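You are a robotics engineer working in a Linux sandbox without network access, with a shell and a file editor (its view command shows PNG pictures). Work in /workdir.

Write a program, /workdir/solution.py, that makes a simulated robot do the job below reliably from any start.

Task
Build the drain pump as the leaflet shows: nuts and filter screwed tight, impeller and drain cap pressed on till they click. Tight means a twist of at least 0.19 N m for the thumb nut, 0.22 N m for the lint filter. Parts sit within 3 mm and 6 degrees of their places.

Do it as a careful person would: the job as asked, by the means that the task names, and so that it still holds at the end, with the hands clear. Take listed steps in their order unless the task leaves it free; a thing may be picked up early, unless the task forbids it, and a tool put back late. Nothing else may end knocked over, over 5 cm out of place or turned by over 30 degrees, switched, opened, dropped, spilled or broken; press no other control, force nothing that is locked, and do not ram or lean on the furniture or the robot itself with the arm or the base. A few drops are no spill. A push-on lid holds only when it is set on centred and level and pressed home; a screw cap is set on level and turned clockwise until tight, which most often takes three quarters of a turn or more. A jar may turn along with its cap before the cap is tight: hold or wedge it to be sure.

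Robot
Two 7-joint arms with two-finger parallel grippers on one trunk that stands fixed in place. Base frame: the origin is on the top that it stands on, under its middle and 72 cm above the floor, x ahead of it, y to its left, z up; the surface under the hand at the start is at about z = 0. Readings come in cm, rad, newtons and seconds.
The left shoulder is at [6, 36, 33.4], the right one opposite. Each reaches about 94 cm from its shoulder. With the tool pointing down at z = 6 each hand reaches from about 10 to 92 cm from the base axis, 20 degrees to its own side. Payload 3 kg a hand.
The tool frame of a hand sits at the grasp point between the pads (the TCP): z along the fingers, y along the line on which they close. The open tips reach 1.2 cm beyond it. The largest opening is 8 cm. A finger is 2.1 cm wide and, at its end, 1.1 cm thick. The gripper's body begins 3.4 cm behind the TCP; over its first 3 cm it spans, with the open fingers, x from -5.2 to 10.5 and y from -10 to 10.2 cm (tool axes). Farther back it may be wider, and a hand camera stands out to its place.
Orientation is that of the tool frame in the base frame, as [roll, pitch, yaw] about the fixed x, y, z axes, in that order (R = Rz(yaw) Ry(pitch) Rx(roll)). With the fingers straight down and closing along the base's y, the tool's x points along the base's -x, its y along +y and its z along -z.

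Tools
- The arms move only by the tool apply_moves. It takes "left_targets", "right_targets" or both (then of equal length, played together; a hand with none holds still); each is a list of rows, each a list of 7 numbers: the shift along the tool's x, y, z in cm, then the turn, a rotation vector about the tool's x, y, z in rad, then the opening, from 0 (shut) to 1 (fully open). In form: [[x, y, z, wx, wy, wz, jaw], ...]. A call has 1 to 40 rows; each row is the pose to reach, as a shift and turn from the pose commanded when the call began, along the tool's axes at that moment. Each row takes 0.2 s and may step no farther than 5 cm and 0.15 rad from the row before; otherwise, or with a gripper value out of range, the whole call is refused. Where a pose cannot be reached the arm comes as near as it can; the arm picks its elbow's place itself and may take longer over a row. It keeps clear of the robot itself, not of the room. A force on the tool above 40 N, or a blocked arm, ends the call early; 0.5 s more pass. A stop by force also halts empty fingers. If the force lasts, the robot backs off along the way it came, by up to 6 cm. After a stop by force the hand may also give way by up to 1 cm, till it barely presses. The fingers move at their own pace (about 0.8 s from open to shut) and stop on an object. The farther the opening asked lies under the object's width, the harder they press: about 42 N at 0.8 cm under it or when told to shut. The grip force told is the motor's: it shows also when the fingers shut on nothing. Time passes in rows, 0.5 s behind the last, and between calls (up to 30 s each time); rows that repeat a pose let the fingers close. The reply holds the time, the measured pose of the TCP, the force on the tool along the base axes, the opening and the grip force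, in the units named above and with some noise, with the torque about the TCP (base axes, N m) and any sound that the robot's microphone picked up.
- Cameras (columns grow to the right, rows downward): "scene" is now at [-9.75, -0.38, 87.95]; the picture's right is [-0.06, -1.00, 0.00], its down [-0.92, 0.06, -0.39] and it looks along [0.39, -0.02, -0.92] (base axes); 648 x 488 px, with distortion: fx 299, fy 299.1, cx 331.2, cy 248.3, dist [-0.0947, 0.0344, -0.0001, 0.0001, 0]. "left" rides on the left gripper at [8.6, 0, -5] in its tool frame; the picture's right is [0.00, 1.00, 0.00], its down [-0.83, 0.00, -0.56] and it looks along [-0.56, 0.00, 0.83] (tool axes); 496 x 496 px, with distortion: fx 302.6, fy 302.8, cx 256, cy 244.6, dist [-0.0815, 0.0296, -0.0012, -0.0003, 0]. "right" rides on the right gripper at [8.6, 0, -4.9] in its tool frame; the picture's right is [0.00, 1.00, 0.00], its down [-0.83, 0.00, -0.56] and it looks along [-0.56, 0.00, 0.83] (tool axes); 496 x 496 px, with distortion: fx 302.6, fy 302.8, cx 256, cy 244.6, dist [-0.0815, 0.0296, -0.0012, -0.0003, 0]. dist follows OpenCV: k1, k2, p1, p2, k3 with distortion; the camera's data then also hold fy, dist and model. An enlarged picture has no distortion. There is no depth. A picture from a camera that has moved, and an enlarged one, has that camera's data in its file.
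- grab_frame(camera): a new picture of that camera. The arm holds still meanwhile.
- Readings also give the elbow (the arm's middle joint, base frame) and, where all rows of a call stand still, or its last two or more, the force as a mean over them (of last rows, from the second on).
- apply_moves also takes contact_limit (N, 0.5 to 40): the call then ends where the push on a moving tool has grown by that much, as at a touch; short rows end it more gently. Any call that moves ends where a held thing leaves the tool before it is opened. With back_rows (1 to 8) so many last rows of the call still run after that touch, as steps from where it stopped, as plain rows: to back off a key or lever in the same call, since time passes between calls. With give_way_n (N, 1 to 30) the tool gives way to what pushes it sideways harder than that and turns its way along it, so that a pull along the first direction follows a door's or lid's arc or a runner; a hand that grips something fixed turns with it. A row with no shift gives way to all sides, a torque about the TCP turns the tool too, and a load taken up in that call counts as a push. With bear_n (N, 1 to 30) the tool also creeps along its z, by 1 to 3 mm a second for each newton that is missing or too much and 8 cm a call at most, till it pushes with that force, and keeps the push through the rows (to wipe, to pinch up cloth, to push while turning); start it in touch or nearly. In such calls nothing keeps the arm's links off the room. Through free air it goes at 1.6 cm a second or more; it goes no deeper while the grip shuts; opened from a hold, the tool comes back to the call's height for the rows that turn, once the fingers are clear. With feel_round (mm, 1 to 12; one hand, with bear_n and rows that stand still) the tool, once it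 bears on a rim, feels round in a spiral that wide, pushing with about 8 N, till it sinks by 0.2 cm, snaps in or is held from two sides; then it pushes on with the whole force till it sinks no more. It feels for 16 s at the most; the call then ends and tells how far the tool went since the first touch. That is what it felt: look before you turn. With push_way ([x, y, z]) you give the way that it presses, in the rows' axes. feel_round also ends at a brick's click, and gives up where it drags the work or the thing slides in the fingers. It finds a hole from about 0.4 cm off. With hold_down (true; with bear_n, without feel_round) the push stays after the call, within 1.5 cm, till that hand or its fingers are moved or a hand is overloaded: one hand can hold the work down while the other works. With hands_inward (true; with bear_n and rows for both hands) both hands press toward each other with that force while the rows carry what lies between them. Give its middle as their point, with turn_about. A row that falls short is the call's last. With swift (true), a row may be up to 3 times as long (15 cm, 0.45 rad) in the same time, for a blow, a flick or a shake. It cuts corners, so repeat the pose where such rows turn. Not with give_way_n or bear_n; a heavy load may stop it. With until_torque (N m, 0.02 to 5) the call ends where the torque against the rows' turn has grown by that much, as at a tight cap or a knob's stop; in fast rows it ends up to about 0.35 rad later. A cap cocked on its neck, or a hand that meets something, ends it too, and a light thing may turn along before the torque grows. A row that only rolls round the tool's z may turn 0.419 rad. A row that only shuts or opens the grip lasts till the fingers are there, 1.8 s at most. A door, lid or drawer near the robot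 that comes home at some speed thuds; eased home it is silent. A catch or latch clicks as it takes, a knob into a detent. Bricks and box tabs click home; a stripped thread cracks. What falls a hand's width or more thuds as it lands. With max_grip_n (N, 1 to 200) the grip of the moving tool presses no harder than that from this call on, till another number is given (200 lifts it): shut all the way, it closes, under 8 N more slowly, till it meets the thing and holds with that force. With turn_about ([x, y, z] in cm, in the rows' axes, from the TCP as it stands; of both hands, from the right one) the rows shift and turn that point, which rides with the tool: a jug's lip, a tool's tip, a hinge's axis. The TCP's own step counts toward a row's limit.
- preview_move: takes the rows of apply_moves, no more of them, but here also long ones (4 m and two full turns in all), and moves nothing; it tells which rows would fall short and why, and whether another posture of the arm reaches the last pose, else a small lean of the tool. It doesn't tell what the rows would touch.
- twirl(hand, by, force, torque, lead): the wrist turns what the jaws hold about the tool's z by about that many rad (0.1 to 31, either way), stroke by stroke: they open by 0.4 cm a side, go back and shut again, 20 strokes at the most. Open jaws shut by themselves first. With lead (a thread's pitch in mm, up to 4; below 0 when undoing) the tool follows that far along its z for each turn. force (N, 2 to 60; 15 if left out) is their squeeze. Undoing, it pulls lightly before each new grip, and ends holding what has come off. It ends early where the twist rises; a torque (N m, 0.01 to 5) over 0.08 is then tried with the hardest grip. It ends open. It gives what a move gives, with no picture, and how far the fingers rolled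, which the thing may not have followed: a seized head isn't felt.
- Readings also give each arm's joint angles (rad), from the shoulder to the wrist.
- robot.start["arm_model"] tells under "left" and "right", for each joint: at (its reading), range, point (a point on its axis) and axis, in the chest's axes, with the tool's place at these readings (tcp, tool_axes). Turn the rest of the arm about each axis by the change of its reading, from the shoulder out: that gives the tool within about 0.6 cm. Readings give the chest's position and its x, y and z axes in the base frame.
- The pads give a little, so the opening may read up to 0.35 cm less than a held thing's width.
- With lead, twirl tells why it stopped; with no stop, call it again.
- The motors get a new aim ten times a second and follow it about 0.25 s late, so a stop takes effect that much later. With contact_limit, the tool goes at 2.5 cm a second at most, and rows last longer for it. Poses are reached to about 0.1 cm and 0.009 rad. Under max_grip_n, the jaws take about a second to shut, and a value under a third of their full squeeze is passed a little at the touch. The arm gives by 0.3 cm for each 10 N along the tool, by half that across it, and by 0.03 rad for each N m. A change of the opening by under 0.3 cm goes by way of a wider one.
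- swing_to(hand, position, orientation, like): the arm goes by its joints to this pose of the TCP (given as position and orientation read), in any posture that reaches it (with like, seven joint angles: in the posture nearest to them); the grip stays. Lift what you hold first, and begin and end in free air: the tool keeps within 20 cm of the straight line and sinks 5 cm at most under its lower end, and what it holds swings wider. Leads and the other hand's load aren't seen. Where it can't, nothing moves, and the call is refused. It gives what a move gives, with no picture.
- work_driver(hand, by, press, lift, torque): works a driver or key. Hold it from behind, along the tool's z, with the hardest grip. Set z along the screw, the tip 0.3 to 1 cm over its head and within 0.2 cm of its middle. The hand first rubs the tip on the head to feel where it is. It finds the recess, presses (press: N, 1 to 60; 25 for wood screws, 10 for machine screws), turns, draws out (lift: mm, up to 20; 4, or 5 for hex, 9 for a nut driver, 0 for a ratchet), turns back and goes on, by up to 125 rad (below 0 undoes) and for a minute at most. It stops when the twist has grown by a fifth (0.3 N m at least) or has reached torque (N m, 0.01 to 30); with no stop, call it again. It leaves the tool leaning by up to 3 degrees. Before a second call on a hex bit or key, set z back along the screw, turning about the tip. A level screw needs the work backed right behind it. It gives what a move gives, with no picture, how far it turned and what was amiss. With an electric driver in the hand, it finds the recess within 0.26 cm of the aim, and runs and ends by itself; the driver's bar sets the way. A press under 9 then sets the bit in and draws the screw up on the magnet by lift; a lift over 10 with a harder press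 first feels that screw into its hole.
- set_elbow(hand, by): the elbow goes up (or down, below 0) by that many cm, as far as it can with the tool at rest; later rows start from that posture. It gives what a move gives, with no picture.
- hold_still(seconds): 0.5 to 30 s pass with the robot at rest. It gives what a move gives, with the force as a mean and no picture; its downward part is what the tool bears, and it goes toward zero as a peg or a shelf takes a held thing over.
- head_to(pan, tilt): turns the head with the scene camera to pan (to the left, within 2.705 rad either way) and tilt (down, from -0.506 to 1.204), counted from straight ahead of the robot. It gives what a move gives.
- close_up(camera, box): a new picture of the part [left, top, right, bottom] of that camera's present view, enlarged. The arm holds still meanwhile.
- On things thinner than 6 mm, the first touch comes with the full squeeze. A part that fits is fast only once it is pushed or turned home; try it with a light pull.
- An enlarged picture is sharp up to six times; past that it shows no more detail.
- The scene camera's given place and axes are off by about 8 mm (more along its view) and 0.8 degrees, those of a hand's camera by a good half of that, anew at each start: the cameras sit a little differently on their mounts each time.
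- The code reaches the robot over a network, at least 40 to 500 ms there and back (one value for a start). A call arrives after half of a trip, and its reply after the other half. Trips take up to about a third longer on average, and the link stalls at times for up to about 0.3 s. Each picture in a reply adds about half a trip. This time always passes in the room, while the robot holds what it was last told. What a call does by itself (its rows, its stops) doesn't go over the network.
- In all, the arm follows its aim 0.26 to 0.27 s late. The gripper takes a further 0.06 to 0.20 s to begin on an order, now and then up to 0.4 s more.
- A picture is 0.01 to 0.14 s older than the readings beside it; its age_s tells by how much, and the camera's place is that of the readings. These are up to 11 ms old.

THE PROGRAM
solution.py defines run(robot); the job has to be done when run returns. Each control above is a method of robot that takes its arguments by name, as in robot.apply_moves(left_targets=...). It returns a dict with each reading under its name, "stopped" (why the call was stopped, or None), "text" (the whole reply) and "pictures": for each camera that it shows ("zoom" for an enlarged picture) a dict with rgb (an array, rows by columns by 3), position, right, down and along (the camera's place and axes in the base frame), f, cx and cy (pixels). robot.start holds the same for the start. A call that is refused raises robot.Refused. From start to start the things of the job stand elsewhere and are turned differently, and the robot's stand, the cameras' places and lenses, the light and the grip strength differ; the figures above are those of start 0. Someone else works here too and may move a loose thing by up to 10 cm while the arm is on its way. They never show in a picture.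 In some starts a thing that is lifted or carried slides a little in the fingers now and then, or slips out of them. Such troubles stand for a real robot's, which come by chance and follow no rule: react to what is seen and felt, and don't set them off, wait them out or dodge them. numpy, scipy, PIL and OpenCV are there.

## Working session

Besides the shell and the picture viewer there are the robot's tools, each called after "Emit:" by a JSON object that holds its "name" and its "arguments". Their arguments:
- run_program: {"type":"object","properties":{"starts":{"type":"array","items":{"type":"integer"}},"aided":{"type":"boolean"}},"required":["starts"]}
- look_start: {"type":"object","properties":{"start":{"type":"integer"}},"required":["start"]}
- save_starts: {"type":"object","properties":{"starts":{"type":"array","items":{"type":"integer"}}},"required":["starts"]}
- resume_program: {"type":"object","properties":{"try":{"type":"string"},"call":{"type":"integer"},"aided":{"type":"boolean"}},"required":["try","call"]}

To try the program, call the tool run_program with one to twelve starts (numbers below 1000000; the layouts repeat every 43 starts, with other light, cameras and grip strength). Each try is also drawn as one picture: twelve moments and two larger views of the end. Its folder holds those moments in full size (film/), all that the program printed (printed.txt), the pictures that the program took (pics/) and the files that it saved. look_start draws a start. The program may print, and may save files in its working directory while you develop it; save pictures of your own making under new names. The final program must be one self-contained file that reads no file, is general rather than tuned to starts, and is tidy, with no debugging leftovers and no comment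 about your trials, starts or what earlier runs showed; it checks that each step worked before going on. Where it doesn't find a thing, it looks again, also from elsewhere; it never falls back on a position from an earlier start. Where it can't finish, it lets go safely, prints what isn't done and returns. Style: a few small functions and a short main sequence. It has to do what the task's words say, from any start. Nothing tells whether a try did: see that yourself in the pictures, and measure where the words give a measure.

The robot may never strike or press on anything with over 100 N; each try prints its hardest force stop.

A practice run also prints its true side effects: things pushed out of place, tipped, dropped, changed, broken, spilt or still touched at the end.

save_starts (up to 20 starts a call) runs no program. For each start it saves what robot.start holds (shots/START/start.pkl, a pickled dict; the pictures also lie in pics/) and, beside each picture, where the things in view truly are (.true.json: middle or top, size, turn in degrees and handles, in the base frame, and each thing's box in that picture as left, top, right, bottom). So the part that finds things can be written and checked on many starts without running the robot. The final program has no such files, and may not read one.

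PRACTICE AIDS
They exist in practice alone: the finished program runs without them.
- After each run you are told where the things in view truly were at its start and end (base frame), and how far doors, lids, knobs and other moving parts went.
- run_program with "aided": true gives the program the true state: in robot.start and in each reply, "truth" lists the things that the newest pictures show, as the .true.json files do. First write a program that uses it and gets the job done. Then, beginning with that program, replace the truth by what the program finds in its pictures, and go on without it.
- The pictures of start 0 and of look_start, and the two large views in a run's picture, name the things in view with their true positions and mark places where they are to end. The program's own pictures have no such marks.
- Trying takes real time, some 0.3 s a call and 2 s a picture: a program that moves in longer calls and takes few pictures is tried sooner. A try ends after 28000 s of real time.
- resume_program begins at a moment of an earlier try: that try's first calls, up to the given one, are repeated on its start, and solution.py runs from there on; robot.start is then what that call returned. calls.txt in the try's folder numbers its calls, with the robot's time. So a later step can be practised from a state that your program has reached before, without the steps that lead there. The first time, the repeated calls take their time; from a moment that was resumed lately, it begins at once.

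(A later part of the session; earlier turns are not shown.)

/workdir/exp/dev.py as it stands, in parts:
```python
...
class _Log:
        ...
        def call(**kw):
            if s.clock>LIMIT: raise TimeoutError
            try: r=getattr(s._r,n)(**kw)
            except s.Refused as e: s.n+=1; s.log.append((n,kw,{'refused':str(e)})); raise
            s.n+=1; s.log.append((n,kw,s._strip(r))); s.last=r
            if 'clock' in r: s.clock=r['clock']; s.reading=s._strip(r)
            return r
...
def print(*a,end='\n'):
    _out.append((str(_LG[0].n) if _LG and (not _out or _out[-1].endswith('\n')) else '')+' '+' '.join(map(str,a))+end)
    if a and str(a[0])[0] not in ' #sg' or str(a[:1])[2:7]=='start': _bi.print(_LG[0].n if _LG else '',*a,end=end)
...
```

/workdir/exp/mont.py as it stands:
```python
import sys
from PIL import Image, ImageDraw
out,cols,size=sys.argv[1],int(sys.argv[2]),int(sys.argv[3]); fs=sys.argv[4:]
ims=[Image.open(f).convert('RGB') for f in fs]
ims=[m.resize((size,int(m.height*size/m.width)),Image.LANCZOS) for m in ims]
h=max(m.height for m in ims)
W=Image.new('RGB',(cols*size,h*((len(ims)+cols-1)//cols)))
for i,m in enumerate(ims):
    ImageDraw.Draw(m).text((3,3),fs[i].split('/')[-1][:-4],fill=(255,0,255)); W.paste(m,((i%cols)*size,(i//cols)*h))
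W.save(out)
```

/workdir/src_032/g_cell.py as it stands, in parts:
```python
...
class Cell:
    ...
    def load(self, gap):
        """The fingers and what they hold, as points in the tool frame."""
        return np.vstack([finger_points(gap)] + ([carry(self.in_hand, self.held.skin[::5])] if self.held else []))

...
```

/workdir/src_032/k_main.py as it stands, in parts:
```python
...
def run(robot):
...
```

```bash
cd /workdir && python3 exp/lg.py 032_start98 784 809 q | cut -c1-330; cat exp/lg.py | head -30; ls runs/032_start98/pics | tail -150 | tr '\n' ' ' | cut -c1-1500
```

```text
784 apply r 14 1775.4 [30.3, 11.73, 19.92] [-180, 0, -63] F [0.2, 0.0, -0.4] g 1.22 ('q', [1.0, 0.15, 0.1, 2.26, -0.03, 0.73, -0.92]) {'contact_limit': 4} 
-- state filter in
785 apply r 1 1776.2 [30.31, 11.74, 19.93] [-180, 0, -63] F [0.4, 0.4, -0.6] g 1.22 ('q', [1.0, 0.15, 0.1, 2.26, -0.03, 0.73, -0.92])  
786 apply r 20 1780.8 [30.2, 11.93, 19.37] [180, 0, 142] F [-0.8, 5.8, 0.3] g 1.22 ('q', [1.16, 0.16, -0.06, 2.26, 0.0, 0.72, 1.76]) {'bear_n': 5, 'until_torque': 0.1} 
787 apply r 1 1782.9 [30.2, 11.94, 19.36] [180, 0, 142] F [0.2, 0.3, 0.8] g 5.23 ('q', [1.16, 0.16, -0.06, 2.26, 0.0, 0.72, 1.76])  
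788 apply r 8 1785.0 [30.29, 11.65, 19.12] [-180, 0, -37] F [-0.3, 0.6, -0.4] g 5.23 ('q', [0.84, 0.17, 0.26, 2.26, -0.08, 0.72, -1.34])  
789 apply r 1 1786.5 [30.35, 11.78, 19.15] [-180, 0, -38] F [3.9, 3.6, 0.2] g 1.23 ('q', [0.84, 0.17, 0.26, 2.26, -0.08, 0.72, -1.33])  
790 apply r 22 1791.4 [30.16, 11.92, 18.99] [180, 0, 151] F [-2.3, 5.3, 3.9] g 1.22 ('q', [1.06, 0.17, 0.05, 2.26, -0.02, 0.71, 1.63]) {'bear_n': 5, 'until_torque': 0.1} 
791 apply r 1 1793.5 [30.16, 11.92, 18.98] [180, 0, 151] F [-1.3, -0.5, 0.2] g 5.23 ('q', [1.06, 0.17, 0.05, 2.26, -0.02, 0.72, 1.64])  
792 apply r 8 1795.7 [30.2, 11.75, 18.74] [-180, -1, -29] F [0.0, 0.0, -0.9] g 5.23 ('q', [0.73, 0.18, 0.37, 2.26, -0.12, 0.71, -1.45])  
793 apply r 1 1797.3 [30.24, 11.88, 18.84] [-180, -1, -29] F [2.4, 3.2, 0.9] g 1.22 ('q', [0.73, 0.18, 0.37, 2.26, -0.11, 0.71, -1.44])  
794 apply r 22 1802.3 [30.28, 11.85, 18.65] [180, 0, 158] F [2.6, 2.1, 5.6] g 1.22 ('q', [0.98, 0.17, 0.13, 2.26, -0.04, 0.7, 1.51]) {'bear_n': 5, 'until_torque': 0.1} 
795 apply r 1 1803.1 [30.28, 11.84, 18.65] [180, 0, 158] F [0.2, 3.3, 1.2] g 1.22 ('q', [0.98, 0.17, 0.13, 2.26, -0.04, 0.7, 1.51])  
796 apply r 1 1805.9 [30.27, 11.82, 18.69] [180, 0, 158] F [0.9, 1.6, 3.4] g 5.18 ('q', [0.98, 0.17, 0.13, 2.26, -0.04, 0.71, 1.51])  
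797 apply r 8 1808.1 [30.35, 11.77, 18.58] [180, 0, -22] F [3.7, 0.2, 1.3] g 5.18 ('q', [0.64, 0.19, 0.46, 2.26, -0.14, 0.71, -1.56])  
798 apply r 1 1809.5 [30.26, 11.79, 18.47] [-180, 0, -21] F [1.1, 1.1, -0.1] g 1.2 ('q', [0.64, 0.2, 0.46, 2.26, -0.14, 0.71, -1.56])  
799 apply r 22 1814.5 [30.49, 11.73, 18.3] [180, 1, 166] F [4.5, -0.5, 4.0] g 1.2 ('q', [0.92, 0.18, 0.18, 2.26, -0.06, 0.7, 1.38]) {'bear_n': 5, 'until_torque': 0.1} 
800 apply r 3 1815.7 [30.46, 11.69, 18.28] [-180, 1, 144] F [4.6, -3.7, 5.1] g 1.2 ('q', [0.95, 0.18, 0.15, 2.26, -0.06, 0.7, 1.77]) {'bear_n': 5, 'until_torque': 0.1} 
801 apply r 1 1816.5 [30.46, 11.69, 18.28] [-180, 1, 144] F [5.0, -1.9, 1.3] g 1.2 ('q', [0.95, 0.18, 0.15, 2.26, -0.06, 0.7, 1.77])  
802 apply r 1 1818.1 [30.46, 11.69, 18.28] [-180, 1, 144] F [-0.1, 0.4, 0.2] g 5.22 ('q', [0.95, 0.18, 0.15, 2.26, -0.06, 0.7, 1.77])  
803 apply r 8 1819.8 [30.43, 11.84, 18.43] [-180, 0, -127] F [0.6, 0.3, 0.0] g 5.07 ('q', [0.78, 0.19, 0.32, 2.26, -0.09, 0.7, 0.23])  at 40 N (the readings are from after the stop); the commanded pose is now the measured one
804 apply r 1 1821.2 [30.32, 11.88, 18.42] [-180, 0, -126] F [-1.3, 0.7, 1.7] g 1.24 ('q', [0.78, 0.19, 0.32, 2.26, -0.09, 0.7, 0.23])  
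805 apply r 12 1823.4 [30.29, 11.98, 18.37] [180, 0, -178] F [0.9, 1.4, -0.5] g 1.25 ('q', [0.87, 0.18, 0.24, 2.26, -0.07, 0.7, 1.13]) {'bear_n': 5, 'until_torque': 0.1} ght hand): the torque grew by the amount asked; the commanded pose is now the measured one
806 apply r 3 1824.6 [30.29, 11.98, 18.37] [180, 0, 180] F [0.9, 0.4, 1.2] g 1.25 ('q', [0.87, 0.18, 0.23, 2.26, -0.07, 0.7, 1.15])  
807 apply r 3 1825.8 [30.29, 11.98, 18.37] [180, 0, 178] F [0.6, 3.7, 1.3] g 1.25 ('q', [0.87, 0.18, 0.23, 2.26, -0.07, 0.7, 1.19])  
808 apply r 1 1826.8 [30.29, 11.98, 18.37] [180, 0, 177] F [-0.1, -0.1, 0.1] g 3.05 ('q', [0.87, 0.18, 0.23, 2.26, -0.07, 0.7, 1.2])  
809 apply r 4 1828.2 [30.37, 11.89, 24.34] [180, 0, 177] F [-0.6, 0.3, 0.2] g 3.05 ('q', [0.86, 0.08, 0.24, 2.22, -0.03, 0.84, 1.17])  
"""python3 exp/lg.py RUN from to : compact log"""
import sys,pickle,glob,numpy as np
d=glob.glob(f'/workdir/runs/{sys.argv[1]}*')[0]; L=pickle.load(open(d+'/log.pkl','rb'))
a,b=int(sys.argv[2]),int(sys.argv[3]); n=0
for e in L:
    if e[0]=='note' and e[1][0]=='state': n=e[1][2]['n']; break
    n-=0
k=None
for name,kw,r in L[1:]:
    if name=='note':
        if kw[0]=='state': k=kw[2]['n']; 
        if k is not None and a<=k<=b: print('--',kw[0],kw[1] if kw[0]=='state' else '')
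        continue
    k=(k or 0)+1
    if not a<=k<=b: continue
    s=kw.get('hand') or ('left' if 'left_targets' in kw else 'right' if 'right_targets' in kw else None)
    o={x:y for x,y in kw.items() if x not in('left_targets','right_targets','hand','position','orientation','like','box')}
    if 'refused' in r: print(k,name,'REFUSED',r['refused'][:150]); continue
    if s: print(k,name[:5],s[0],len(kw.get(s+'_targets',[])),r['clock'],r[s+'_position'],np.round(np.degrees(r[s+'_orientation'])).astype(int).tolist(),'F',r[s+'_force'],'g',r[s+'_finger_gap'],('q',np.round(r[s+'_joint angles'],2).tolist()) if len(sys.argv)>4 else '',o or '',(r['stopped'] or '')[-90:])
    else: print(k,name,o)
642_zoom.json 642_zoom.png 643_zoom.json 643_zoom.png 646_zoom.json 646_zoom.png 650_zoom.json 650_zoom.png 655_zoom.json 655_zoom.png 664_zoom.json 664_zoom.png 665_zoom.json 665_zoom.png 667_zoom.json 667_zoom.png 668_zoom.json 668_zoom.png 683_zoom.json 683_zoom.png 684_zoom.json 684_zoom.png 693_zoom.json 693_zoom.png 694_zoom.json 694_zoom.png 699_zoom.json 699_zoom.png 701_zoom.json 701_zoom.png 702_zoom.json 702_zoom.png 703_zoom.json 703_zoom.png 717_zoom.json 717_zoom.png 718_zoom.json 718_zoom.png 744_zoom.json 744_zoom.png 748_zoom.json 748_zoom.png 766_zoom.json 766_zoom.png 769_zoom.json 769_zoom.png 772_zoom.json 772_zoom.png 780_zoom.json 780_zoom.png 781_zoom.json 781_zoom.png 783_zoom.json 783_zoom.png 784_zoom.json 784_zoom.png 794_zoom.json 794_zoom.png 795_zoom.json 795_zoom.png 798_zoom.json 798_zoom.png 802_zoom.json 802_zoom.png 812_zoom.json 812_zoom.png 819_zoom.json 819_zoom.png 825_zoom.json 825_zoom.png 829_zoom.json 829_zoom.png 837_zoom.json 837_zoom.png 838_zoom.json 838_zoom.png 840_zoom.json 840_zoom.png 841_zoom.json 841_zoom.png 871_zoom.json 871_zoom.png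 872_zoom.json 872_zoom.png 875_zoom.json 875_zoom.png 878_zoom.json 878_zoom.png 881_zoom.json 881_zoom.png 884_zoom.json 884_zoom.png 889_zoom.json 889_zoom.png 892_zoom.json 892_zoom.png 895_zoom.json 895_zoom.png 898_zoom.json 898_zoom.png 903_zoom.json 903_zoom.png 907_zoom.json 907_zoom.png 910_zoom.json 910_zoom.png 913_zoom.json 913_zoom.png 918_zoom.json 918_zoom.png 921_zoom.json 9
```

```bash
cd /workdir && cat runs/032_start96/out.txt | cut -c1-150 | awk '($1<=60)|| ($1>=245 && $1<=400)' | head -90; echo ......; cat runs/032_start93/out.txt | cut -c1-170 | awk '($1>=385 && $1<=775)' | head -130
```

```text
16    survey 0.68
30    calib left 0.65 [ 30.48 -17.89   1.03] -0.60
47    calib right 0.72 [ 30.58 -17.99   1.  ] -0.28
47    noted bearing 0.72 [44.38 -2.78  1.83] 0
47    noted shaft seal 0.70 [35.02 -3.5   1.47] 0
47    noted impeller 0.79 [17.83 -2.4   0.95] 0
47    noted red seal 0.84 [33.7   3.66  2.02] 0
47    noted housing 0.70 [ 38.21 -36.91   5.06] 0
47    noted left nut 0.64 [ 18.99 -28.75   1.2 ] 0
47    noted green seal 0.77 [41.15  7.16  2.03] 0
47    noted drain cap 0.71 [ 40.24 -50.55   1.  ] 0
47    noted rotor 0.82 [43.5  16.75  3.49] 0
47 # 47 rotor t 82.8
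57    far 0.72 [43.17 16.61  3.49] 0
246    gap 5.72 5.8 False
247 # 247 red seal held t 410.4
251    held 0.93 [ 0.01  0.05 -0.14] [ 1.26 -0.57  0.  ]
252    motor 0.60 [-0.03  0.03  0.  ] -0.61  
254    held 0.91 [ 0.   -0.02 -0.06] [ 1.22 -0.57 -0.  ]
255    motor 0.60 [-0.02  0.03  0.  ] -0.60  
262    down 2.84 [-0.04  0.02  9.04] t0.1
262 # 262 red seal in t 428.0
266    motor 0.53 [-0.    0.05  0.  ] -0.63  sits 0.82 [-0.04 -0.05  6.25] t0.4
266    RESULT red seal True 0.05
266 # 266 housing t 430.7
271    far 0.59 [ 38.17 -36.7    5.06] 0
274    near 0.55 0.63 [ 38.15 -36.69   5.07] 0 left cross -75
278    gap 5.67 5.8 False
283    set up [ 35.95 -35.98   5.11] 0 -0.06
288    far 0.58 [ 35.96 -35.98   5.06] 0
291    near 0.59 0.61 [ 35.95 -35.99   5.07] 0 left cross -75
295    gap 5.66 5.8 False
300    set up [ 35.99 -35.93   5.1 ] 0 -0.08
306    far 0.60 [ 35.94 -35.88   5.06] 0
309    near 0.56 0.60 [ 35.95 -35.88   5.06] 0 left cross -75
315    gap 5.62 5.8 False
320    set up [ 35.95 -36.14   5.09] 0 -0.07
326    far 0.60 [ 35.93 -36.14   5.06] 0
329    near 0.59 0.60 [ 35.93 -36.15   5.07] 0 left cross -75
332    gap 5.68 5.8 False
337    set up [ 36.16 -35.99   5.11] 0 -0.06
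343    far 0.58 [ 36.17 -36.     5.06] 0
346    near 0.56 0.61 [ 36.19 -36.01   5.06] 0 left cross -75
350    gap 5.63 5.8 False
355    set up [ 36.01 -35.96   5.1 ] 0 -0.06
361    far 0.57 [ 36.01 -36.02   5.06] 0
364    near 0.55 0.60 [ 36.02 -36.03   5.06] 0 left cross -75
369    gap 5.64 5.8 False
374    set up [ 35.99 -36.16   5.05] 0 -0.10
376 Trying again: the housing does not stand up
381    refind 0.63 [ 30.45 -17.88   1.03] -0.66
384    far 0.65 [ 35.96 -36.16   5.06] 0
387    near 0.63 0.68 [ 35.95 -36.17   5.07] 0 left cross 90
390    gap 5.77 5.8 False
395    set up [ 36.03 -35.96   5.11] 0 -0.05

......
395    far 0.75 [ 40.13 -37.82   1.2 ] 0
399    near 0.52 0.75 [ 40.15 -37.82   1.2 ] 0 right final 180
403    gap 2.35 2.45 False
404 # 404 left nut held t 731.2
407 Trying again: the left nut slipped out of the fingers
412    refind 0.61 [25.56 -2.91  1.04] -0.13
419    candidate 0.07 [ 41.   -23.06   1.2 ] 0
419    candidate 0.06 [ 37.22 -31.93   2.19] 0
419    candidate 0.33 [ 40.67 -22.68   2.12] 60
419    candidate 0.33 [ 36.1  -32.4    2.14] 69
429    candidate 0.47 [ 44.21 -16.13   1.2 ] 10
437    far 0.47 [ 44.39 -16.04   1.42] 16
441    far 0.45 [ 44.5  -16.05   1.17] 10
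441    candidate 0.15 [ 15.31 -31.82   2.16] 0
441    candidate 0.37 [ 35.91 -32.4    2.13] 69
441    candidate 0.29 [ 27.64 -32.33   2.13] 69
453    candidate 0.42 [ 44.86 -16.14   1.2 ] 0
453    candidate 0.34 [ 44.86 -16.13   1.2 ] 0
453    candidate 0.56 [ 44.32 -15.9    1.13] 62
453    candidate 0.34 [ 45.1  -16.03   1.39] 12
457    candidate 0.18 [ 25.61 -36.96   1.2 ] 0
457    candidate 0.00 [ 21.61 -38.42   1.22] 6
457    candidate 0.40 [ 30.12 -37.46   1.42] 39
457    candidate 0.28 [ 25.42 -35.72   1.15] 73
464    candidate 0.33 [ 5.57 45.56  1.2 ] 0
464    candidate 0.15 [15.35 63.64  1.2 ] 0
464    candidate 0.50 [18.99 63.48  1.1 ] 73
467    far 0.47 [21.21 63.1   1.21] 91
470    far 0.34 [20.37 63.24  0.89] 79
470    candidate 0.50 [15.4  63.53  1.2 ] 73
473    far 0.35 [14.66 63.05  1.17] 83
476    far 0.19 [18.27 61.99  1.19] 99
482    candidate 0.20 [ 38.76 -34.27   2.19] 0
482    candidate 0.00 [ 21.74 -38.49   1.2 ] 0
482    candidate 0.37 [ 30.83 -37.38   1.41] 39
482    candidate 0.32 [ 38.85 -33.64   1.41] 26
489    candidate 0.10 [30.29 63.9   1.2 ] 0
489    candidate 0.07 [27.01 63.92  1.2 ] 0
489    candidate 0.62 [26.03 66.48  1.24] 77
492    far 0.25 [28.6  67.79  1.15] 68
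495    far 0.32 [27.27 63.49  1.15] 72
495    candidate 0.46 [36.38 66.34  1.15] 78
498    far 0.36 [36.19 64.29  1.24] 65
501    far 0.32 [39.09 66.48  1.02] 89
510    candidate 0.49 [ 44.61 -16.01   1.2 ] 0
510    candidate 0.18 [ 40.91 -13.55   2.2 ] 8
510    candidate 0.47 [ 44.51 -16.08   1.33] 8
510    candidate 0.42 [ 38.51 -13.5    2.15] 77
513    far 0.33 [40.89 -9.81  1.82] 62
516    far 0.22 [ 38.63 -13.05   1.96] 81
520    candidate 0.36 [ 45.17 -16.14   1.2 ] 0
520    candidate 0.27 [ 46.42 -14.37   1.2 ] 0
520    candidate 0.61 [ 44.2  -15.87   1.17] 93
523    far 0.60 [ 46.36 -12.68   1.03] 63
527    far 0.32 [ 44.74 -15.9    1.25] 66
527    candidate 0.44 [53.53 -8.03  1.18] 76
531    far 0.54 [52.52 -5.18  1.2 ] 71
534    far 0.41 [50.95 -9.35  1.15] 72
547    candidate 0.12 [38.73 -5.21  2.23] 0
547    candidate 0.09 [38.92  0.14  2.25] 0
547    candidate 0.38 [38.88  4.79  2.32] 93
547    candidate 0.29 [38.73 -5.59  2.21] 91
550    candidate 0.12 [39.18  2.27  2.25] 0
550    candidate 0.09 [ 39.21 -11.31   2.22] 0
550    candidate 0.42 [40.05 -6.99  2.21] 80
550    candidate 0.29 [38.99  1.15  2.22] 97
562    candidate 0.13 [ 40.88 -23.62   1.2 ] 0
562    candidate 0.07 [ 38.19 -31.66   2.19] 0
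562    candidate 0.50 [ 38.54 -23.87   2.15] 77
566    far 0.34 [ 39.79 -25.33   2.12] 58
570    far 0.20 [ 39.13 -24.11   2.04] 67
570    candidate 0.33 [ 38.5  -31.24   2.16] 77
574    candidate 0.32 [ 44.8  -15.89   1.22] 10
574    candidate 0.23 [ 46.88 -20.77   1.2 ] 0
574    candidate 0.45 [ 44.22 -15.43   1.16] 83
574    candidate 0.32 [ 38.71 -35.6    2.13] 76
578    candidate 0.18 [13.88 -6.18  1.19] 6
578    candidate 0.14 [ 13.71 -11.69   2.21] 5
578    candidate 0.38 [14.   -6.36  2.2 ] 97
578    candidate 0.34 [21.87 -9.45  3.25] 93
589    candidate 0.13 [21.06  3.18  3.25] 0
589    candidate 0.13 [15.54 -0.84  2.22] 0
589    candidate 0.39 [21.45  3.63  3.17] 85
589    candidate 0.33 [15.65 -1.34  2.13] 73
600    candidate 0.12 [ 16.74 -31.66   2.16] 0
600    candidate 0.07 [ 13.92 -27.24   1.2 ] 0
600    candidate 0.33 [ 31.75 -32.19   2.14] 68
600    candidate 0.29 [ 16.21 -30.94   2.14] 73
611    candidate 0.20 [34.51  9.85  2.26] 0
611    candidate 0.13 [40.87  7.78  1.22] 9
611    candidate 0.47 [38.27  8.98  2.25] 77
614    far 0.32 [41.68  5.43  2.22] 61
617    far 0.29 [34.56  8.75  2.19] 20
617    candidate 0.43 [40.68  1.99  2.24] 103
620    far 0.21 [40.49  1.42  2.13] 68
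623    far 0.21 [38.96 -1.11  2.08] 91
627    candidate 0.18 [60.42 12.36  1.2 ] 0
627    candidate 0.00 [48.52 19.75  1.2 ] 0
627    candidate 0.50 [57.83 13.71  1.22] 93
630    far 0.51 [54.76 13.29  1.2 ] 91
634    far 0.46 [59.72 16.05  1.14] 71
634    candidate 0.00 [48.25 19.63  1.12] 75
645    candidate 0.24 [ 40.02 -68.56   1.2 ] 0
645    candidate 0.55 [ 39.77 -68.61   1.11] 64
648    far 0.44 [ 41.54 -68.46   1.06] 67
651    far 0.28 [ 38.77 -69.62   1.01] 67
660    candidate 0.28 [29.83 18.62  3.06] 0
660    candidate 0.22 [25.89 18.64  2.34] 0
660    candidate 0.55 [29.23 18.68  3.16] 93
663    far 0.28 [31.   17.38  3.18] 24
666    far 0.37 [31.06 17.63  2.85] 77
666    candidate 0.53 [26.18 18.71  3.09] 93
669    far 0.35 [26.38 17.32  2.92] 59
672    far 0.32 [27.73 17.57  2.93] 77
675    candidate 0.23 [41.07 25.4   1.2 ] 0
675    candidate 0.16 [27.22 29.2   1.2 ] 0
675    candidate 0.46 [38.2  26.32  2.25] 74
678    far 0.59 [36.26 24.79  2.29] 86
682    far 0.30 [36.99 23.71  1.07] 178
682    candidate 0.44 [26.56 26.49  2.26] 80
687    far 0.26 [25.9  29.45  2.26] 75
690    far 0.24 [24.61 28.69  2.26] 65
693    candidate 0.33 [48.38 20.9   1.2 ] 7
693    candidate 0.21 [39.53 27.9   2.33] 8
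693    candidate 0.39 [40.39 26.11  2.23] 63
693    candidate 0.22 [36.78 27.34  2.25] 66
696    candidate 0.22 [24.19 28.84  2.27] 0
696    candidate 0.16 [16.15 27.05  2.26] 0
696    candidate 0.38 [25.19 28.87  2.31] 100
696    candidate 0.32 [16.42 26.82  2.24] 74
```

```bash
cd /workdir && cat > exp/pic.py <<'E'
"""python3 exp/pic.py RUN out cols size call... : montage of the pictures taken at or just before the calls"""
import sys,pickle,glob,subprocess
d=glob.glob(f'/workdir/runs/{sys.argv[1]}*')[0]; L=[e for e in pickle.load(open(d+'/log.pkl','rb'))[1:] if e[0]!='note']
files=sorted(glob.glob(d+'/pics/*.png'),key=lambda f:int(f.split('/')[-1].split('_')[0])); files=[f for f in files if not f.split('/')[-1].startswith('000')]
calls=[i+1 for i,e in enumerate(L) if e[2].get('pictures')]
assert len(files)==len(calls),(len(files),len(calls))
sel=[files[max(k for k,c in enumerate(calls) if c<=int(a))] for a in sys.argv[5:]]; print([f.split('/')[-1] for f in sel])
subprocess.run(['python3','/workdir/exp/mont.py',*sys.argv[2:5],*sel])
E
python3 exp/pic.py 032_start93 /tmp/m.png 3 450 419 429 437 441 453 520; python3 exp/lg.py 032_start93 403 408 | cut -c1-200;  cat runs/032_start93/out.txt | cut -c1-170 | awk '($1>=706 && $1<=775)'
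```

```text
['466_zoom.png', '477_zoom.png', '485_zoom.png', '489_zoom.png', '502_zoom.png', '573_zoom.png']
403 apply r 1 730.1 [40.17, -37.83, 2.52] [180, 0, 180] F [0.7, 0.5, 0.5] g 2.35   
404 apply r 2 731.2 [41.79, -38.0, 5.04] [180, 0, 180] F [0.5, 0.9, -0.4] g 2.35   
-- state left nut held
405 apply r 1 732.5 [41.66, -38.0, 6.06] [180, 0, 180] F [-0.7, 0.4, 0.8] g 2.35   
406 swing r 0 734.3 [40.88, -16.04, 13.62] [180, 0, -150] F [0.2, -1.3, -0.2] g 2.35   
407 swing r 0 735.5 [40.46, -14.93, 14.16] [180, 0, -149] F [0.3, 0.2, 0.4] g 0.0   ped (right hand): the held thing left the tool; the commanded pose is now the measured one
408 apply r 1 737.1 [40.5, -15.05, 14.13] [180, 0, -149] F [0.3, -0.3, 0.6] g 0.82   
706    far 0.27 [56.   63.34  1.21] 90
706    candidate 0.40 [51.22 64.89  1.22] 93
706 FAILED the left nut is nowhere to be seen
706 # 706 right nut t 1652.1
712    far 0.75 [12.93  2.75  1.2 ] 0
716    near 0.71 0.65 [12.95  2.74  1.2 ] 0 left final 20
720    gap 2.36 2.45 False
721 # 721 right nut held t 1681.6
725    held 0.75 [ 0.04 -0.01 -0.07] [-0.22  0.43  0.  ]
726    motor 0.59 [-0.08 -0.11 -0.  ] -0.29  
728    held 0.75 [ 0.04  0.   -0.06] [-0.02  0.05  0.  ]
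729    motor 0.53 [-0.08 -0.11  0.  ] -0.35  
736    down 0.62 [-0.13 -4.7  14.73] t0.0
736 # 736 right nut in t 1700.3
737    twirl 17.88 12.008 6 3.79 None 
738    twirl 17.58 12.008 6 3.79 None 
739    twirl 17.36 12.008 5 3.79 None 
740    twirl 17.24 5.952 4 3.76 None the twist at the wrist rose to the torque asked for
744    motor 0.61 [-0.1  -0.13  0.  ] -0.67  sits 0.73 [-0.04 -4.61 14.13] t0.2
744    RESULT right nut True 0.03
757    nudge 3.41 q7 -0.56 [1.2, -0.2, 0.3] [-0.02, -0.01, 0.03] None 
758    nudge 3.42 q7 -0.59 [-0.1, -0.8, -0.1] [0.0, 0.01, 0.04] None 
759    nudge 3.39 q7 -0.62 [-0.1, -0.2, 0.0] [0.01, -0.01, -0.02] None 
760    nudge 3.27 q7 -0.65 [0.2, 0.5, -0.5] [0.01, 0.01, -0.02] None 
761    nudge 3.38 q7 -0.69 [0.1, 0.0, 0.0] [-0.01, 0.0, 0.04] None 
762    nudge 3.38 q7 -0.72 [0.4, -0.3, 0.4] [0.01, -0.02, 0.01] None 
763    nudge 3.39 q7 -0.75 [0.7, -0.5, -0.3] [0.0, 0.02, -0.01] None 
764    nudge 3.34 q7 -0.78 [0.0, 0.4, 0.0] [0.0, 0.0, -0.03] None 
765    nudge 3.31 q7 -0.81 [-1.0, 0.5, -0.1] [0.0, 0.01, -0.01] None 
766    nudge 3.31 q7 -0.85 [-0.5, 0.1, 0.4] [-0.02, 0.02, 0.02] None 
767    nudge 3.32 q7 -0.88 [-0.1, -0.3, 0.0] [0.03, -0.02, 0.02] None 
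768    nudge 3.35 q7 -0.91 [-0.6, -0.5, 0.0] [0.01, -0.01, -0.03] None 
769    twirl 3.35 0.0 0 0.0 None the jaws are shut, and hold nothing
771 # 771 green seal t 1933.7
771 Trying again: the left arm finds no way there
773 Trying again: the left arm finds no way there
775 Trying again: the left arm finds no way there
```

View /tmp/m.png

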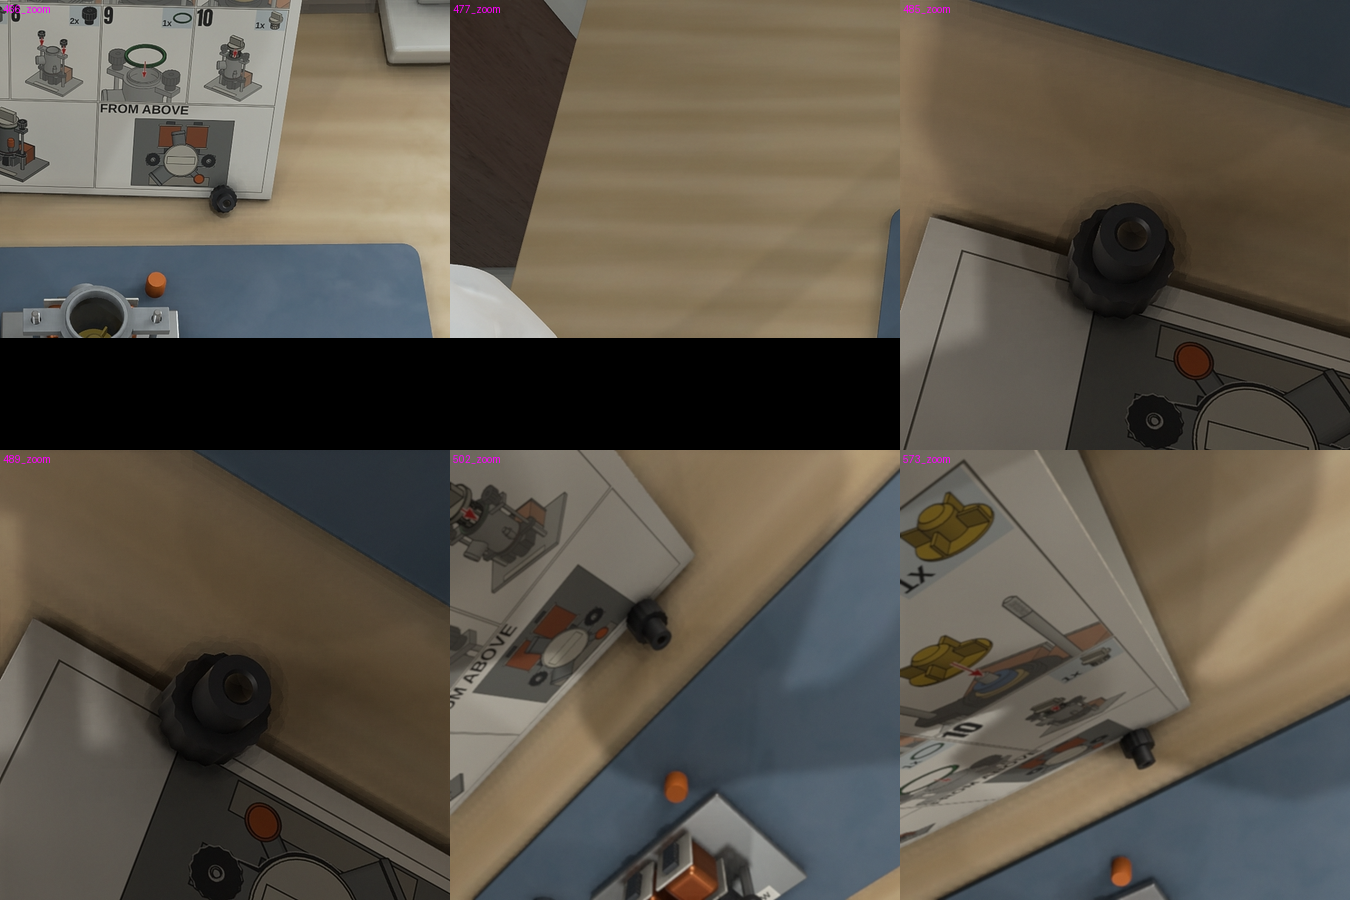

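```bash
cd /workdir && python3 exp/lg.py 032_start93 745 785 q | grep -v "3 .*nudge" | cut -c1-220 | sed -n '1,14p;24,42p'; cat exp/res.py exp/state.py | cut -c1-200 | head -30
```

```text
745 apply l 1 1892.5 [25.64, -7.69, 23.84] [180, 0, -38] F [-0.1, -0.7, 0.0] g 3.47 ('q', [0.46, -0.1, 0.69, 2.42, 0.09, 0.79, -2.73])  
746 swing l 0 1896.4 [39.89, 55.46, 38.03] [180, 0, -179] F [0.0, 0.0, 0.5] g 3.47 ('q', [-0.54, -0.52, 0.02, 2.46, 0.01, 1.2, -0.51])  
747 swing l 0 1899.0 [52.68, 62.79, 23.99] [180, 0, -179] F [-0.4, -0.4, -0.4] g 3.47 ('q', [-0.53, 0.08, 0.0, 2.22, -0.0, 0.84, -0.5])  
748 apply l 6 1901.7 [52.73, 62.77, 9.48] [180, 0, -179] F [0.5, 0.0, -0.8] g 3.47 ('q', [-0.52, 0.38, -0.0, 2.26, -0.0, 0.51, -0.5])  
749 apply l 3 1904.4 [52.43, 62.68, 5.0] [180, 0, -179] F [-0.3, 0.3, 0.2] g 3.47 ('q', [-0.52, 0.48, -0.0, 2.25, 0.0, 0.41, -0.51]) {'contact_limit': 8} 
750 apply l 2 1905.5 [52.5, 62.67, 5.01] [180, 0, -179] F [0.6, -0.6, 0.2] g 3.47 ('q', [-0.52, 0.48, -0.0, 2.25, 0.0, 0.41, -0.5])  
751 apply l 2 1906.7 [52.67, 62.8, 5.0] [-180, 0, -179] F [-0.2, 0.6, 0.7] g 3.47 ('q', [-0.53, 0.48, 0.0, 2.24, 0.01, 0.42, -0.52])  
752 apply l 2 1907.8 [52.66, 62.66, 5.08] [180, 0, -179] F [0.6, 0.7, 0.0] g 3.47 ('q', [-0.52, 0.48, -0.0, 2.25, 0.0, 0.42, -0.5])  
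753 apply l 2 1908.8 [52.66, 62.76, 5.09] [180, 0, -179] F [0.2, 0.8, -0.2] g 3.47 ('q', [-0.52, 0.48, -0.0, 2.24, 0.0, 0.42, -0.5])  
754 apply l 2 1909.9 [52.66, 62.66, 4.96] [180, 0, -179] F [0.9, -0.7, 0.7] g 3.47 ('q', [-0.52, 0.48, -0.0, 2.25, 0.0, 0.41, -0.5])  
755 apply l 8 1912.2 [52.71, 62.9, 3.41] [180, 0, -179] F [-0.5, -0.4, 0.4] g 3.47 ('q', [-0.52, 0.52, 0.0, 2.23, 0.0, 0.38, -0.51]) {'contact_limit': 4} 
756 apply l 1 1913.5 [52.7, 62.9, 3.4] [-180, 0, -179] F [0.0, -1.0, -0.5] g 0.0 ('q', [-0.53, 0.53, 0.01, 2.23, 0.01, 0.38, -0.52])  
757 apply l 3 1914.8 [52.71, 62.83, 3.41] [-180, 0, 178] F [1.2, -0.2, 0.3] g 0.0 ('q', [-0.54, 0.52, 0.02, 2.23, 0.0, 0.38, -0.56])  
758 apply l 3 1916.1 [52.74, 62.79, 3.42] [-180, 0, 176] F [-0.1, -0.8, -0.1] g 0.0 ('q', [-0.55, 0.52, 0.03, 2.23, -0.01, 0.38, -0.59])  
768 apply l 3 1929.1 [52.63, 62.82, 3.35] [-180, 0, 153] F [-0.6, -0.5, 0.0] g 0.0 ('q', [-0.64, 0.53, 0.1, 2.23, -0.11, 0.39, -0.91])  
769 twirl l 0 1931.3 [52.64, 62.8, 3.35] [-180, 0, 153] F [-0.8, 0.0, 0.8] g 0.0 ('q', [-0.64, 0.53, 0.1, 2.23, -0.11, 0.39, -0.91]) {'by': 12, 'force': 15, 'torque': 0.26, 'lead': 1} the jaws are shut, and hold nothing
770 apply l 1 1932.4 [52.63, 62.81, 3.35] [-180, 0, 153] F [0.0, 0.3, 0.6] g 1.01 ('q', [-0.64, 0.53, 0.1, 2.23, -0.11, 0.39, -0.91])  
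771 apply l 3 1933.7 [52.79, 62.73, 9.22] [-180, 0, 153] F [0.1, -0.4, -1.0] g 1.01 ('q', [-0.65, 0.38, 0.13, 2.26, -0.08, 0.5, -0.93])  
-- state green seal
772 apply l 1 1936.4 [52.79, 62.74, 9.2] [-180, 0, 153] F [0.5, 0.9, -0.9] g 1.81 ('q', [-0.65, 0.39, 0.13, 2.26, -0.08, 0.5, -0.93])  
773 apply l 4 1937.9 [52.69, 62.7, 14.34] [-180, 0, 153] F [0.1, 0.8, 0.0] g 1.81 ('q', [-0.66, 0.26, 0.14, 2.27, -0.05, 0.61, -0.95])  
774 apply l 1 1943.7 [52.71, 62.72, 14.35] [-180, 0, 153] F [0.3, -0.8, -0.9] g 2.6 ('q', [-0.66, 0.26, 0.14, 2.26, -0.05, 0.61, -0.95])  
775 apply l 4 1945.2 [52.51, 62.67, 19.36] [-180, 0, 153] F [0.2, 0.1, -0.9] g 2.6 ('q', [-0.67, 0.16, 0.14, 2.26, -0.02, 0.73, -0.97])  
776 apply l 1 1951.2 [52.51, 62.68, 19.34] [-180, 0, 153] F [-0.3, 0.3, -0.7] g 3.39 ('q', [-0.67, 0.16, 0.14, 2.26, -0.02, 0.73, -0.97])  
777 apply l 4 1952.8 [52.5, 62.73, 24.15] [-180, 0, 153] F [0.2, 0.2, 0.1] g 3.39 ('q', [-0.66, 0.08, 0.14, 2.22, -0.0, 0.84, -0.99])  
778 apply l 1 1958.2 [52.51, 62.72, 24.14] [-180, 0, 153] F [-0.8, 0.7, 0.0] g 4.19 ('q', [-0.66, 0.08, 0.14, 2.22, -0.0, 0.84, -0.98])  
779 apply l 2 1959.3 [52.51, 62.73, 26.2] [-180, 0, 153] F [0.2, -0.3, -0.1] g 4.19 ('q', [-0.66, 0.05, 0.14, 2.2, 0.0, 0.89, -0.99])  
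780 apply l 1 1965.4 [52.52, 62.73, 26.18] [-180, 0, 153] F [0.2, 0.0, -0.4] g 4.98 ('q', [-0.66, 0.05, 0.14, 2.2, 0.0, 0.89, -0.99])  
781 apply l 1 1966.3 [52.52, 62.73, 26.18] [-180, 0, 153] F [0.9, 0.5, 0.5] g 4.98 ('q', [-0.66, 0.05, 0.14, 2.2, 0.0, 0.89, -0.99])  
782 apply l 1 1972.6 [52.52, 62.73, 26.18] [-180, 0, 153] F [0.4, -0.6, 0.4] g 5.8 ('q', [-0.66, 0.05, 0.14, 2.2, 0.0, 0.89, -0.99])  
783 apply l 1 1973.5 [52.52, 62.73, 26.18] [-180, 0, 153] F [0.0, -0.3, -0.7] g 5.8 ('q', [-0.66, 0.05, 0.14, 2.2, 0.0, 0.89, -0.99])  
784 apply l 1 1979.4 [52.52, 62.73, 26.18] [-180, 0, 153] F [-0.2, 0.4, 0.0] g 6.59 ('q', [-0.66, 0.05, 0.14, 2.2, 0.0, 0.89, -0.99])  
785 apply l 1 1980.3 [52.52, 62.73, 26.18] [-180, 0, 153] F [0.0, 0.0, 0.5] g 6.59 ('q', [-0.66, 0.05, 0.14, 2.2, 0.0, 0.89, -0.99])  
"""python3 exp/res.py RUN NAME [k [call [patch]]] -> exp/state.py (embed before dev.py); prints the call number"""
import sys,pickle,base64,zlib,glob
d=glob.glob(f'/workdir/runs/{sys.argv[1]}*')[0]; L=pickle.load(open(d+'/log.pkl','rb'))
i,S=[(i,a[2]) for i,(n,a,r) in enumerate(L) if n=='note' and a[0]=='state' and a[1]==sys.argv[2]][int(sys.argv[3]) if len(sys.argv)>3 else 0]
if len(sys.argv)>4:
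    for n,a,r in L[i:]:
        if n!='note' and S['n']<int(sys.argv[4]):
            S['n']+=1
            if 'clock' in r: S['reading']=r
if len(sys.argv)>5: exec(sys.argv[5])
S['start']={k:v for k,v in L[0][2].items() if k!='truth'}; S['reading']={k:v for k,v in S['reading'].items() if k not in('truth','text','pictures')}
open('/workdir/exp/state.py','w').write('\n_STATE=%r\n'%base64.b64encode(zlib.compress(pickle.dumps(S)))); print(d.split('/')[-1],'call',S['n'])

_STATE=b'eJzVWnlcFEcWHo5RIN5i4u14JBKFkWE4jVCNoK0iCF5ZRcUBWmZwmBmGIYDiLYnEjvHoxHhEcdX1iAfxRDdak8QYjWKM4pHFC83iCkS8EwVhq6u6B2Y4JNHd327/MVVd71XVe9+r6nr99cx1/GTkmxJ8zeLcWDsdF3aCbW5kVPEaXQLHNzVPMekNBiaei2C
```

```bash
cd /workdir && cat runs/032_start105/out.txt | cut -c1-150 | awk '($1>=305 && $1<=470)|| ($1>=735 && $1<=850)' | grep -v "motor\|held"; python3 exp/lg.py 032_start105 368 378 q | cut -c1-250; python3 exp/lg.py 032_start105 643 649 q | cut -c1-200;  python3 exp/lg.py 032_start95 523 528 q | cut -c1-200
```

```text
308    near 0.67 0.68 [ 14.46 -16.61   1.22] 179 left cross 105
313    gap 2.38 3.7082840257232084 False
318    set up [38.06 -6.01  2.7 ] 151 -0.01
324    far 0.68 [37.59 -6.52  2.32] 180
328    near 0.68 0.66 [37.55 -6.58  2.17] 179 left cross 15
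332    gap 2.45 3.7082840257232084 False
337    set up [40.03 -5.92  2.64] 151 -0.06
343    far 0.68 [39.39 -6.45  2.33] 179
347    near 0.67 0.64 [39.4  -6.41  2.23] 180 left cross 90
351    gap 2.38 3.7082840257232084 False
356    set up [37.95 -6.02  2.66] 132 -0.06
362    far 0.74 [38.67 -4.84  2.35] 180
366    near 0.71 0.69 [38.65 -4.88  2.16] 179 left cross 120
374    gap 3.85 3.7082840257232084 False
379    set up [38.04 -5.98  2.83] 132 0.06
385    far 0.72 [38.78 -4.81  2.31] 179
389    near 0.74 0.72 [38.78 -4.82  2.29] 179 left cross 165
393    gap 2.39 3.7082840257232084 False
398    set up [37.97 -6.06  2.63] 151 -0.08
404    far 0.73 [37.47 -6.75  2.34] 179
408    near 0.74 0.73 [37.45 -6.73  2.21] 180 left cross 45
413    gap 2.37 3.7082840257232084 False
418    set up [36.04 -6.04  2.54] 114 -0.09
420 Trying again: the left nut does not stand up
425    refind 0.64 [30.48 11.88  1.01] 0.15
428    far 0.44 [35.41 -6.48  2.21] 68
431    far 0.82 [35.57 -6.81  2.21] 90
435    near 0.78 0.61 [35.56 -6.81  2.25] 90 left cross 26
438    gap 2.38 2.45 False
443    set up [36.19 -6.05  2.38] 15 -0.04
449    far 0.61 [35.95 -6.29  2.18] 0
452    far 0.67 [35.94 -6.29  2.18] 0
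465    near 0.48 0.72 [35.94 -6.28  2.18] 0 right final -140
735    far 0.80 [25.51 -8.38  2.16] 180
739    near 0.77 0.74 [25.46 -8.41  2.  ] 180 left cross 120
743    gap 1.75 2.9773867856549976 False
748    set up [26.03 -8.05  2.28] 142 -0.05
754    far 0.80 [25.38 -8.16  2.17] 180
758    near 0.71 0.66 [25.31 -8.17  1.97] 180 left cross -75
763    gap 1.72 2.9773867856549976 True
768    set up [25.94 -8.11  2.3 ] 123 -0.03
774    far 0.84 [25.53 -8.82  2.04] 89
777    near 0.74 0.63 [25.51 -8.85  1.95] 90 left cross 49
781    gap 1.7 1.8 False
786    set up [26.15 -7.97  2.19] 14 -0.05
792    far 0.65 [25.87 -8.27  2.  ] 0
795    far 0.67 [25.89 -8.26  2.  ] 0
806    near 0.56 0.28 [25.89 -8.26  2.  ] 0 right final 171
806 Trying again: the drain cap is not where it was just seen
812    refind 0.65 [29.93 11.38  1.01] 2.59
815    far 0.68 [25.8  -8.05  2.3 ] 7
819    far 0.61 [25.84 -8.14  2.  ] 0
823    near 0.55 0.55 [25.86 -8.13  2.  ] 0 right final -79
826    gap 1.67 1.8 False
839    down 1.17 [-3.3  -3.36 11.12] t0.2
840 # 840 drain cap in t 2182.7
841    press 6 12.89 [-0.3, -0.9, 6.1] None 
842    press 12 12.79 [-0.4, -4.9, 16.5] snap 
368 apply l 5 689.0 [38.63, -4.79, 2.21] [-180, 0, 120] F [-1.3, 1.6, 2.5] g 4.89 ('q', [0.89, 0.53, 0.0, 2.27, -0.0, 0.34, -0.15]) {'contact_limit': 5} 
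369 apply l 2 690.0 [38.62, -4.84, 2.22] [-180, 0, 120] F [-1.5, 2.3, 4.9] g 4.87 ('q', [0.89, 0.53, 0.0, 2.27, -0.0, 0.34, -0.14])  
370 apply l 2 691.0 [38.62, -4.85, 2.22] [-180, 0, 120] F [-1.9, 2.7, 5.6] g 4.87 ('q', [0.89, 0.53, 0.0, 2.27, -0.0, 0.34, -0.14])  
371 apply l 2 692.0 [38.62, -4.85, 2.22] [-180, 0, 120] F [-2.7, 5.3, 8.8] g 4.87 ('q', [0.89, 0.53, 0.0, 2.27, -0.0, 0.34, -0.14])  
372 apply l 2 693.1 [38.62, -4.85, 2.22] [-180, 0, 120] F [-6.2, 6.7, 12.2] g 4.87 ('q', [0.89, 0.53, 0.0, 2.27, -0.0, 0.35, -0.14])  
373 apply l 2 694.1 [38.62, -4.85, 2.22] [-180, 0, 120] F [-7.2, 7.8, 14.8] g 4.87 ('q', [0.89, 0.53, 0.0, 2.27, -0.0, 0.34, -0.14])  
374 apply l 1 695.0 [38.77, -4.97, 2.22] [180, 0, 120] F [-0.2, 0.0, 0.5] g 3.85 ('q', [0.9, 0.53, 0.0, 2.27, -0.01, 0.34, -0.14])  at 40 N (the readings are from after the stop); the commanded pose is now the measured one
375 apply l 2 696.1 [38.77, -5.01, 4.55] [180, 0, 120] F [-0.5, 0.5, -0.2] g 2.38 ('q', [0.89, 0.47, 0.0, 2.29, -0.01, 0.39, -0.14])  
376 apply l 2 698.7 [38.73, -4.98, 9.08] [180, 0, 120] F [-0.4, 0.0, 0.2] g 2.38 ('q', [0.89, 0.36, 0.01, 2.31, -0.01, 0.48, -0.14])  
377 swing l 0 700.6 [37.97, -6.17, 8.98] [-180, -48, 60] F [-1.2, -0.1, -0.1] g 2.38 ('q', [1.29, 0.61, -0.18, 1.92, -0.6, 1.23, -0.58])  
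378 apply l 3 701.9 [37.9, -6.13, 5.13] [-180, -48, 60] F [0.0, -0.9, -1.2] g 2.38 ('q', [1.28, 0.69, -0.17, 1.89, -0.6, 1.18, -0.55])  
643 apply r 2 1737.0 [39.17, -24.26, 5.52] [179, -48, 99] F [0.4, -0.4, -0.7] g 5.66 ('q', [-0.09, 0.27, 0.14, 2.67, 1.28, 0.84, 0.27])  
644 apply r 2 1739.5 [39.24, -24.25, 8.95] [179, -48, 99] F [0.2, 0.2, -0.6] g 5.66 ('q', [-0.09, 0.15, 0.13, 2.71, 1.22, 0.88, 0.36])  
645 swing_to REFUSED it found no way there; nothing moved
646 swing_to REFUSED it found no way there; nothing moved
647 swing_to REFUSED it found no way there; nothing moved
648 swing r 0 1746.6 [36.03, -9.96, 8.97] [-180, 27, 0] F [0.7, -1.0, 0.2] g 5.66 ('q', [0.5, 0.23, 0.12, 2.46, 0.32, 0.86, -2.77])  
649 apply r 2 1747.7 [36.04, -10.1, 7.85] [-180, 27, 0] F [0.2, -0.1, 0.1] g 5.66 ('q', [0.5, 0.26, 0.13, 2.46, 0.31, 0.83, -2.79])  
523 apply l 2 1552.2 [24.82, -38.22, 7.74] [-180, -39, -151] F [-0.1, -0.2, -1.1] g 5.71 ('q', [1.03, 1.02, 0.26, 1.25, 0.59, 0.9, 1.29])  
524 apply l 4 1555.3 [28.92, -37.89, 17.98] [-180, -39, -151] F [-0.3, -0.4, -1.2] g 5.71 ('q', [0.98, 0.9, 0.24, 1.2, 0.56, 1.07, 1.36])  
525 swing_to REFUSED it found no way there; nothing moved
526 swing_to REFUSED it found no way there; nothing moved
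527 swing l 0 1557.6 [38.1, -25.91, 9.0] [-180, -39, -150] F [-0.5, -0.2, 0.3] g 5.71 ('q', [0.74, 0.86, 0.28, 1.51, 0.57, 0.97, 1.08])  
528 apply l 2 1558.8 [37.96, -26.01, 7.87] [180, -39, -150] F [0.0, 0.2, -0.5] g 5.71 ('q', [0.74, 0.88, 0.28, 1.5, 0.57, 0.96, 1.08])  
```

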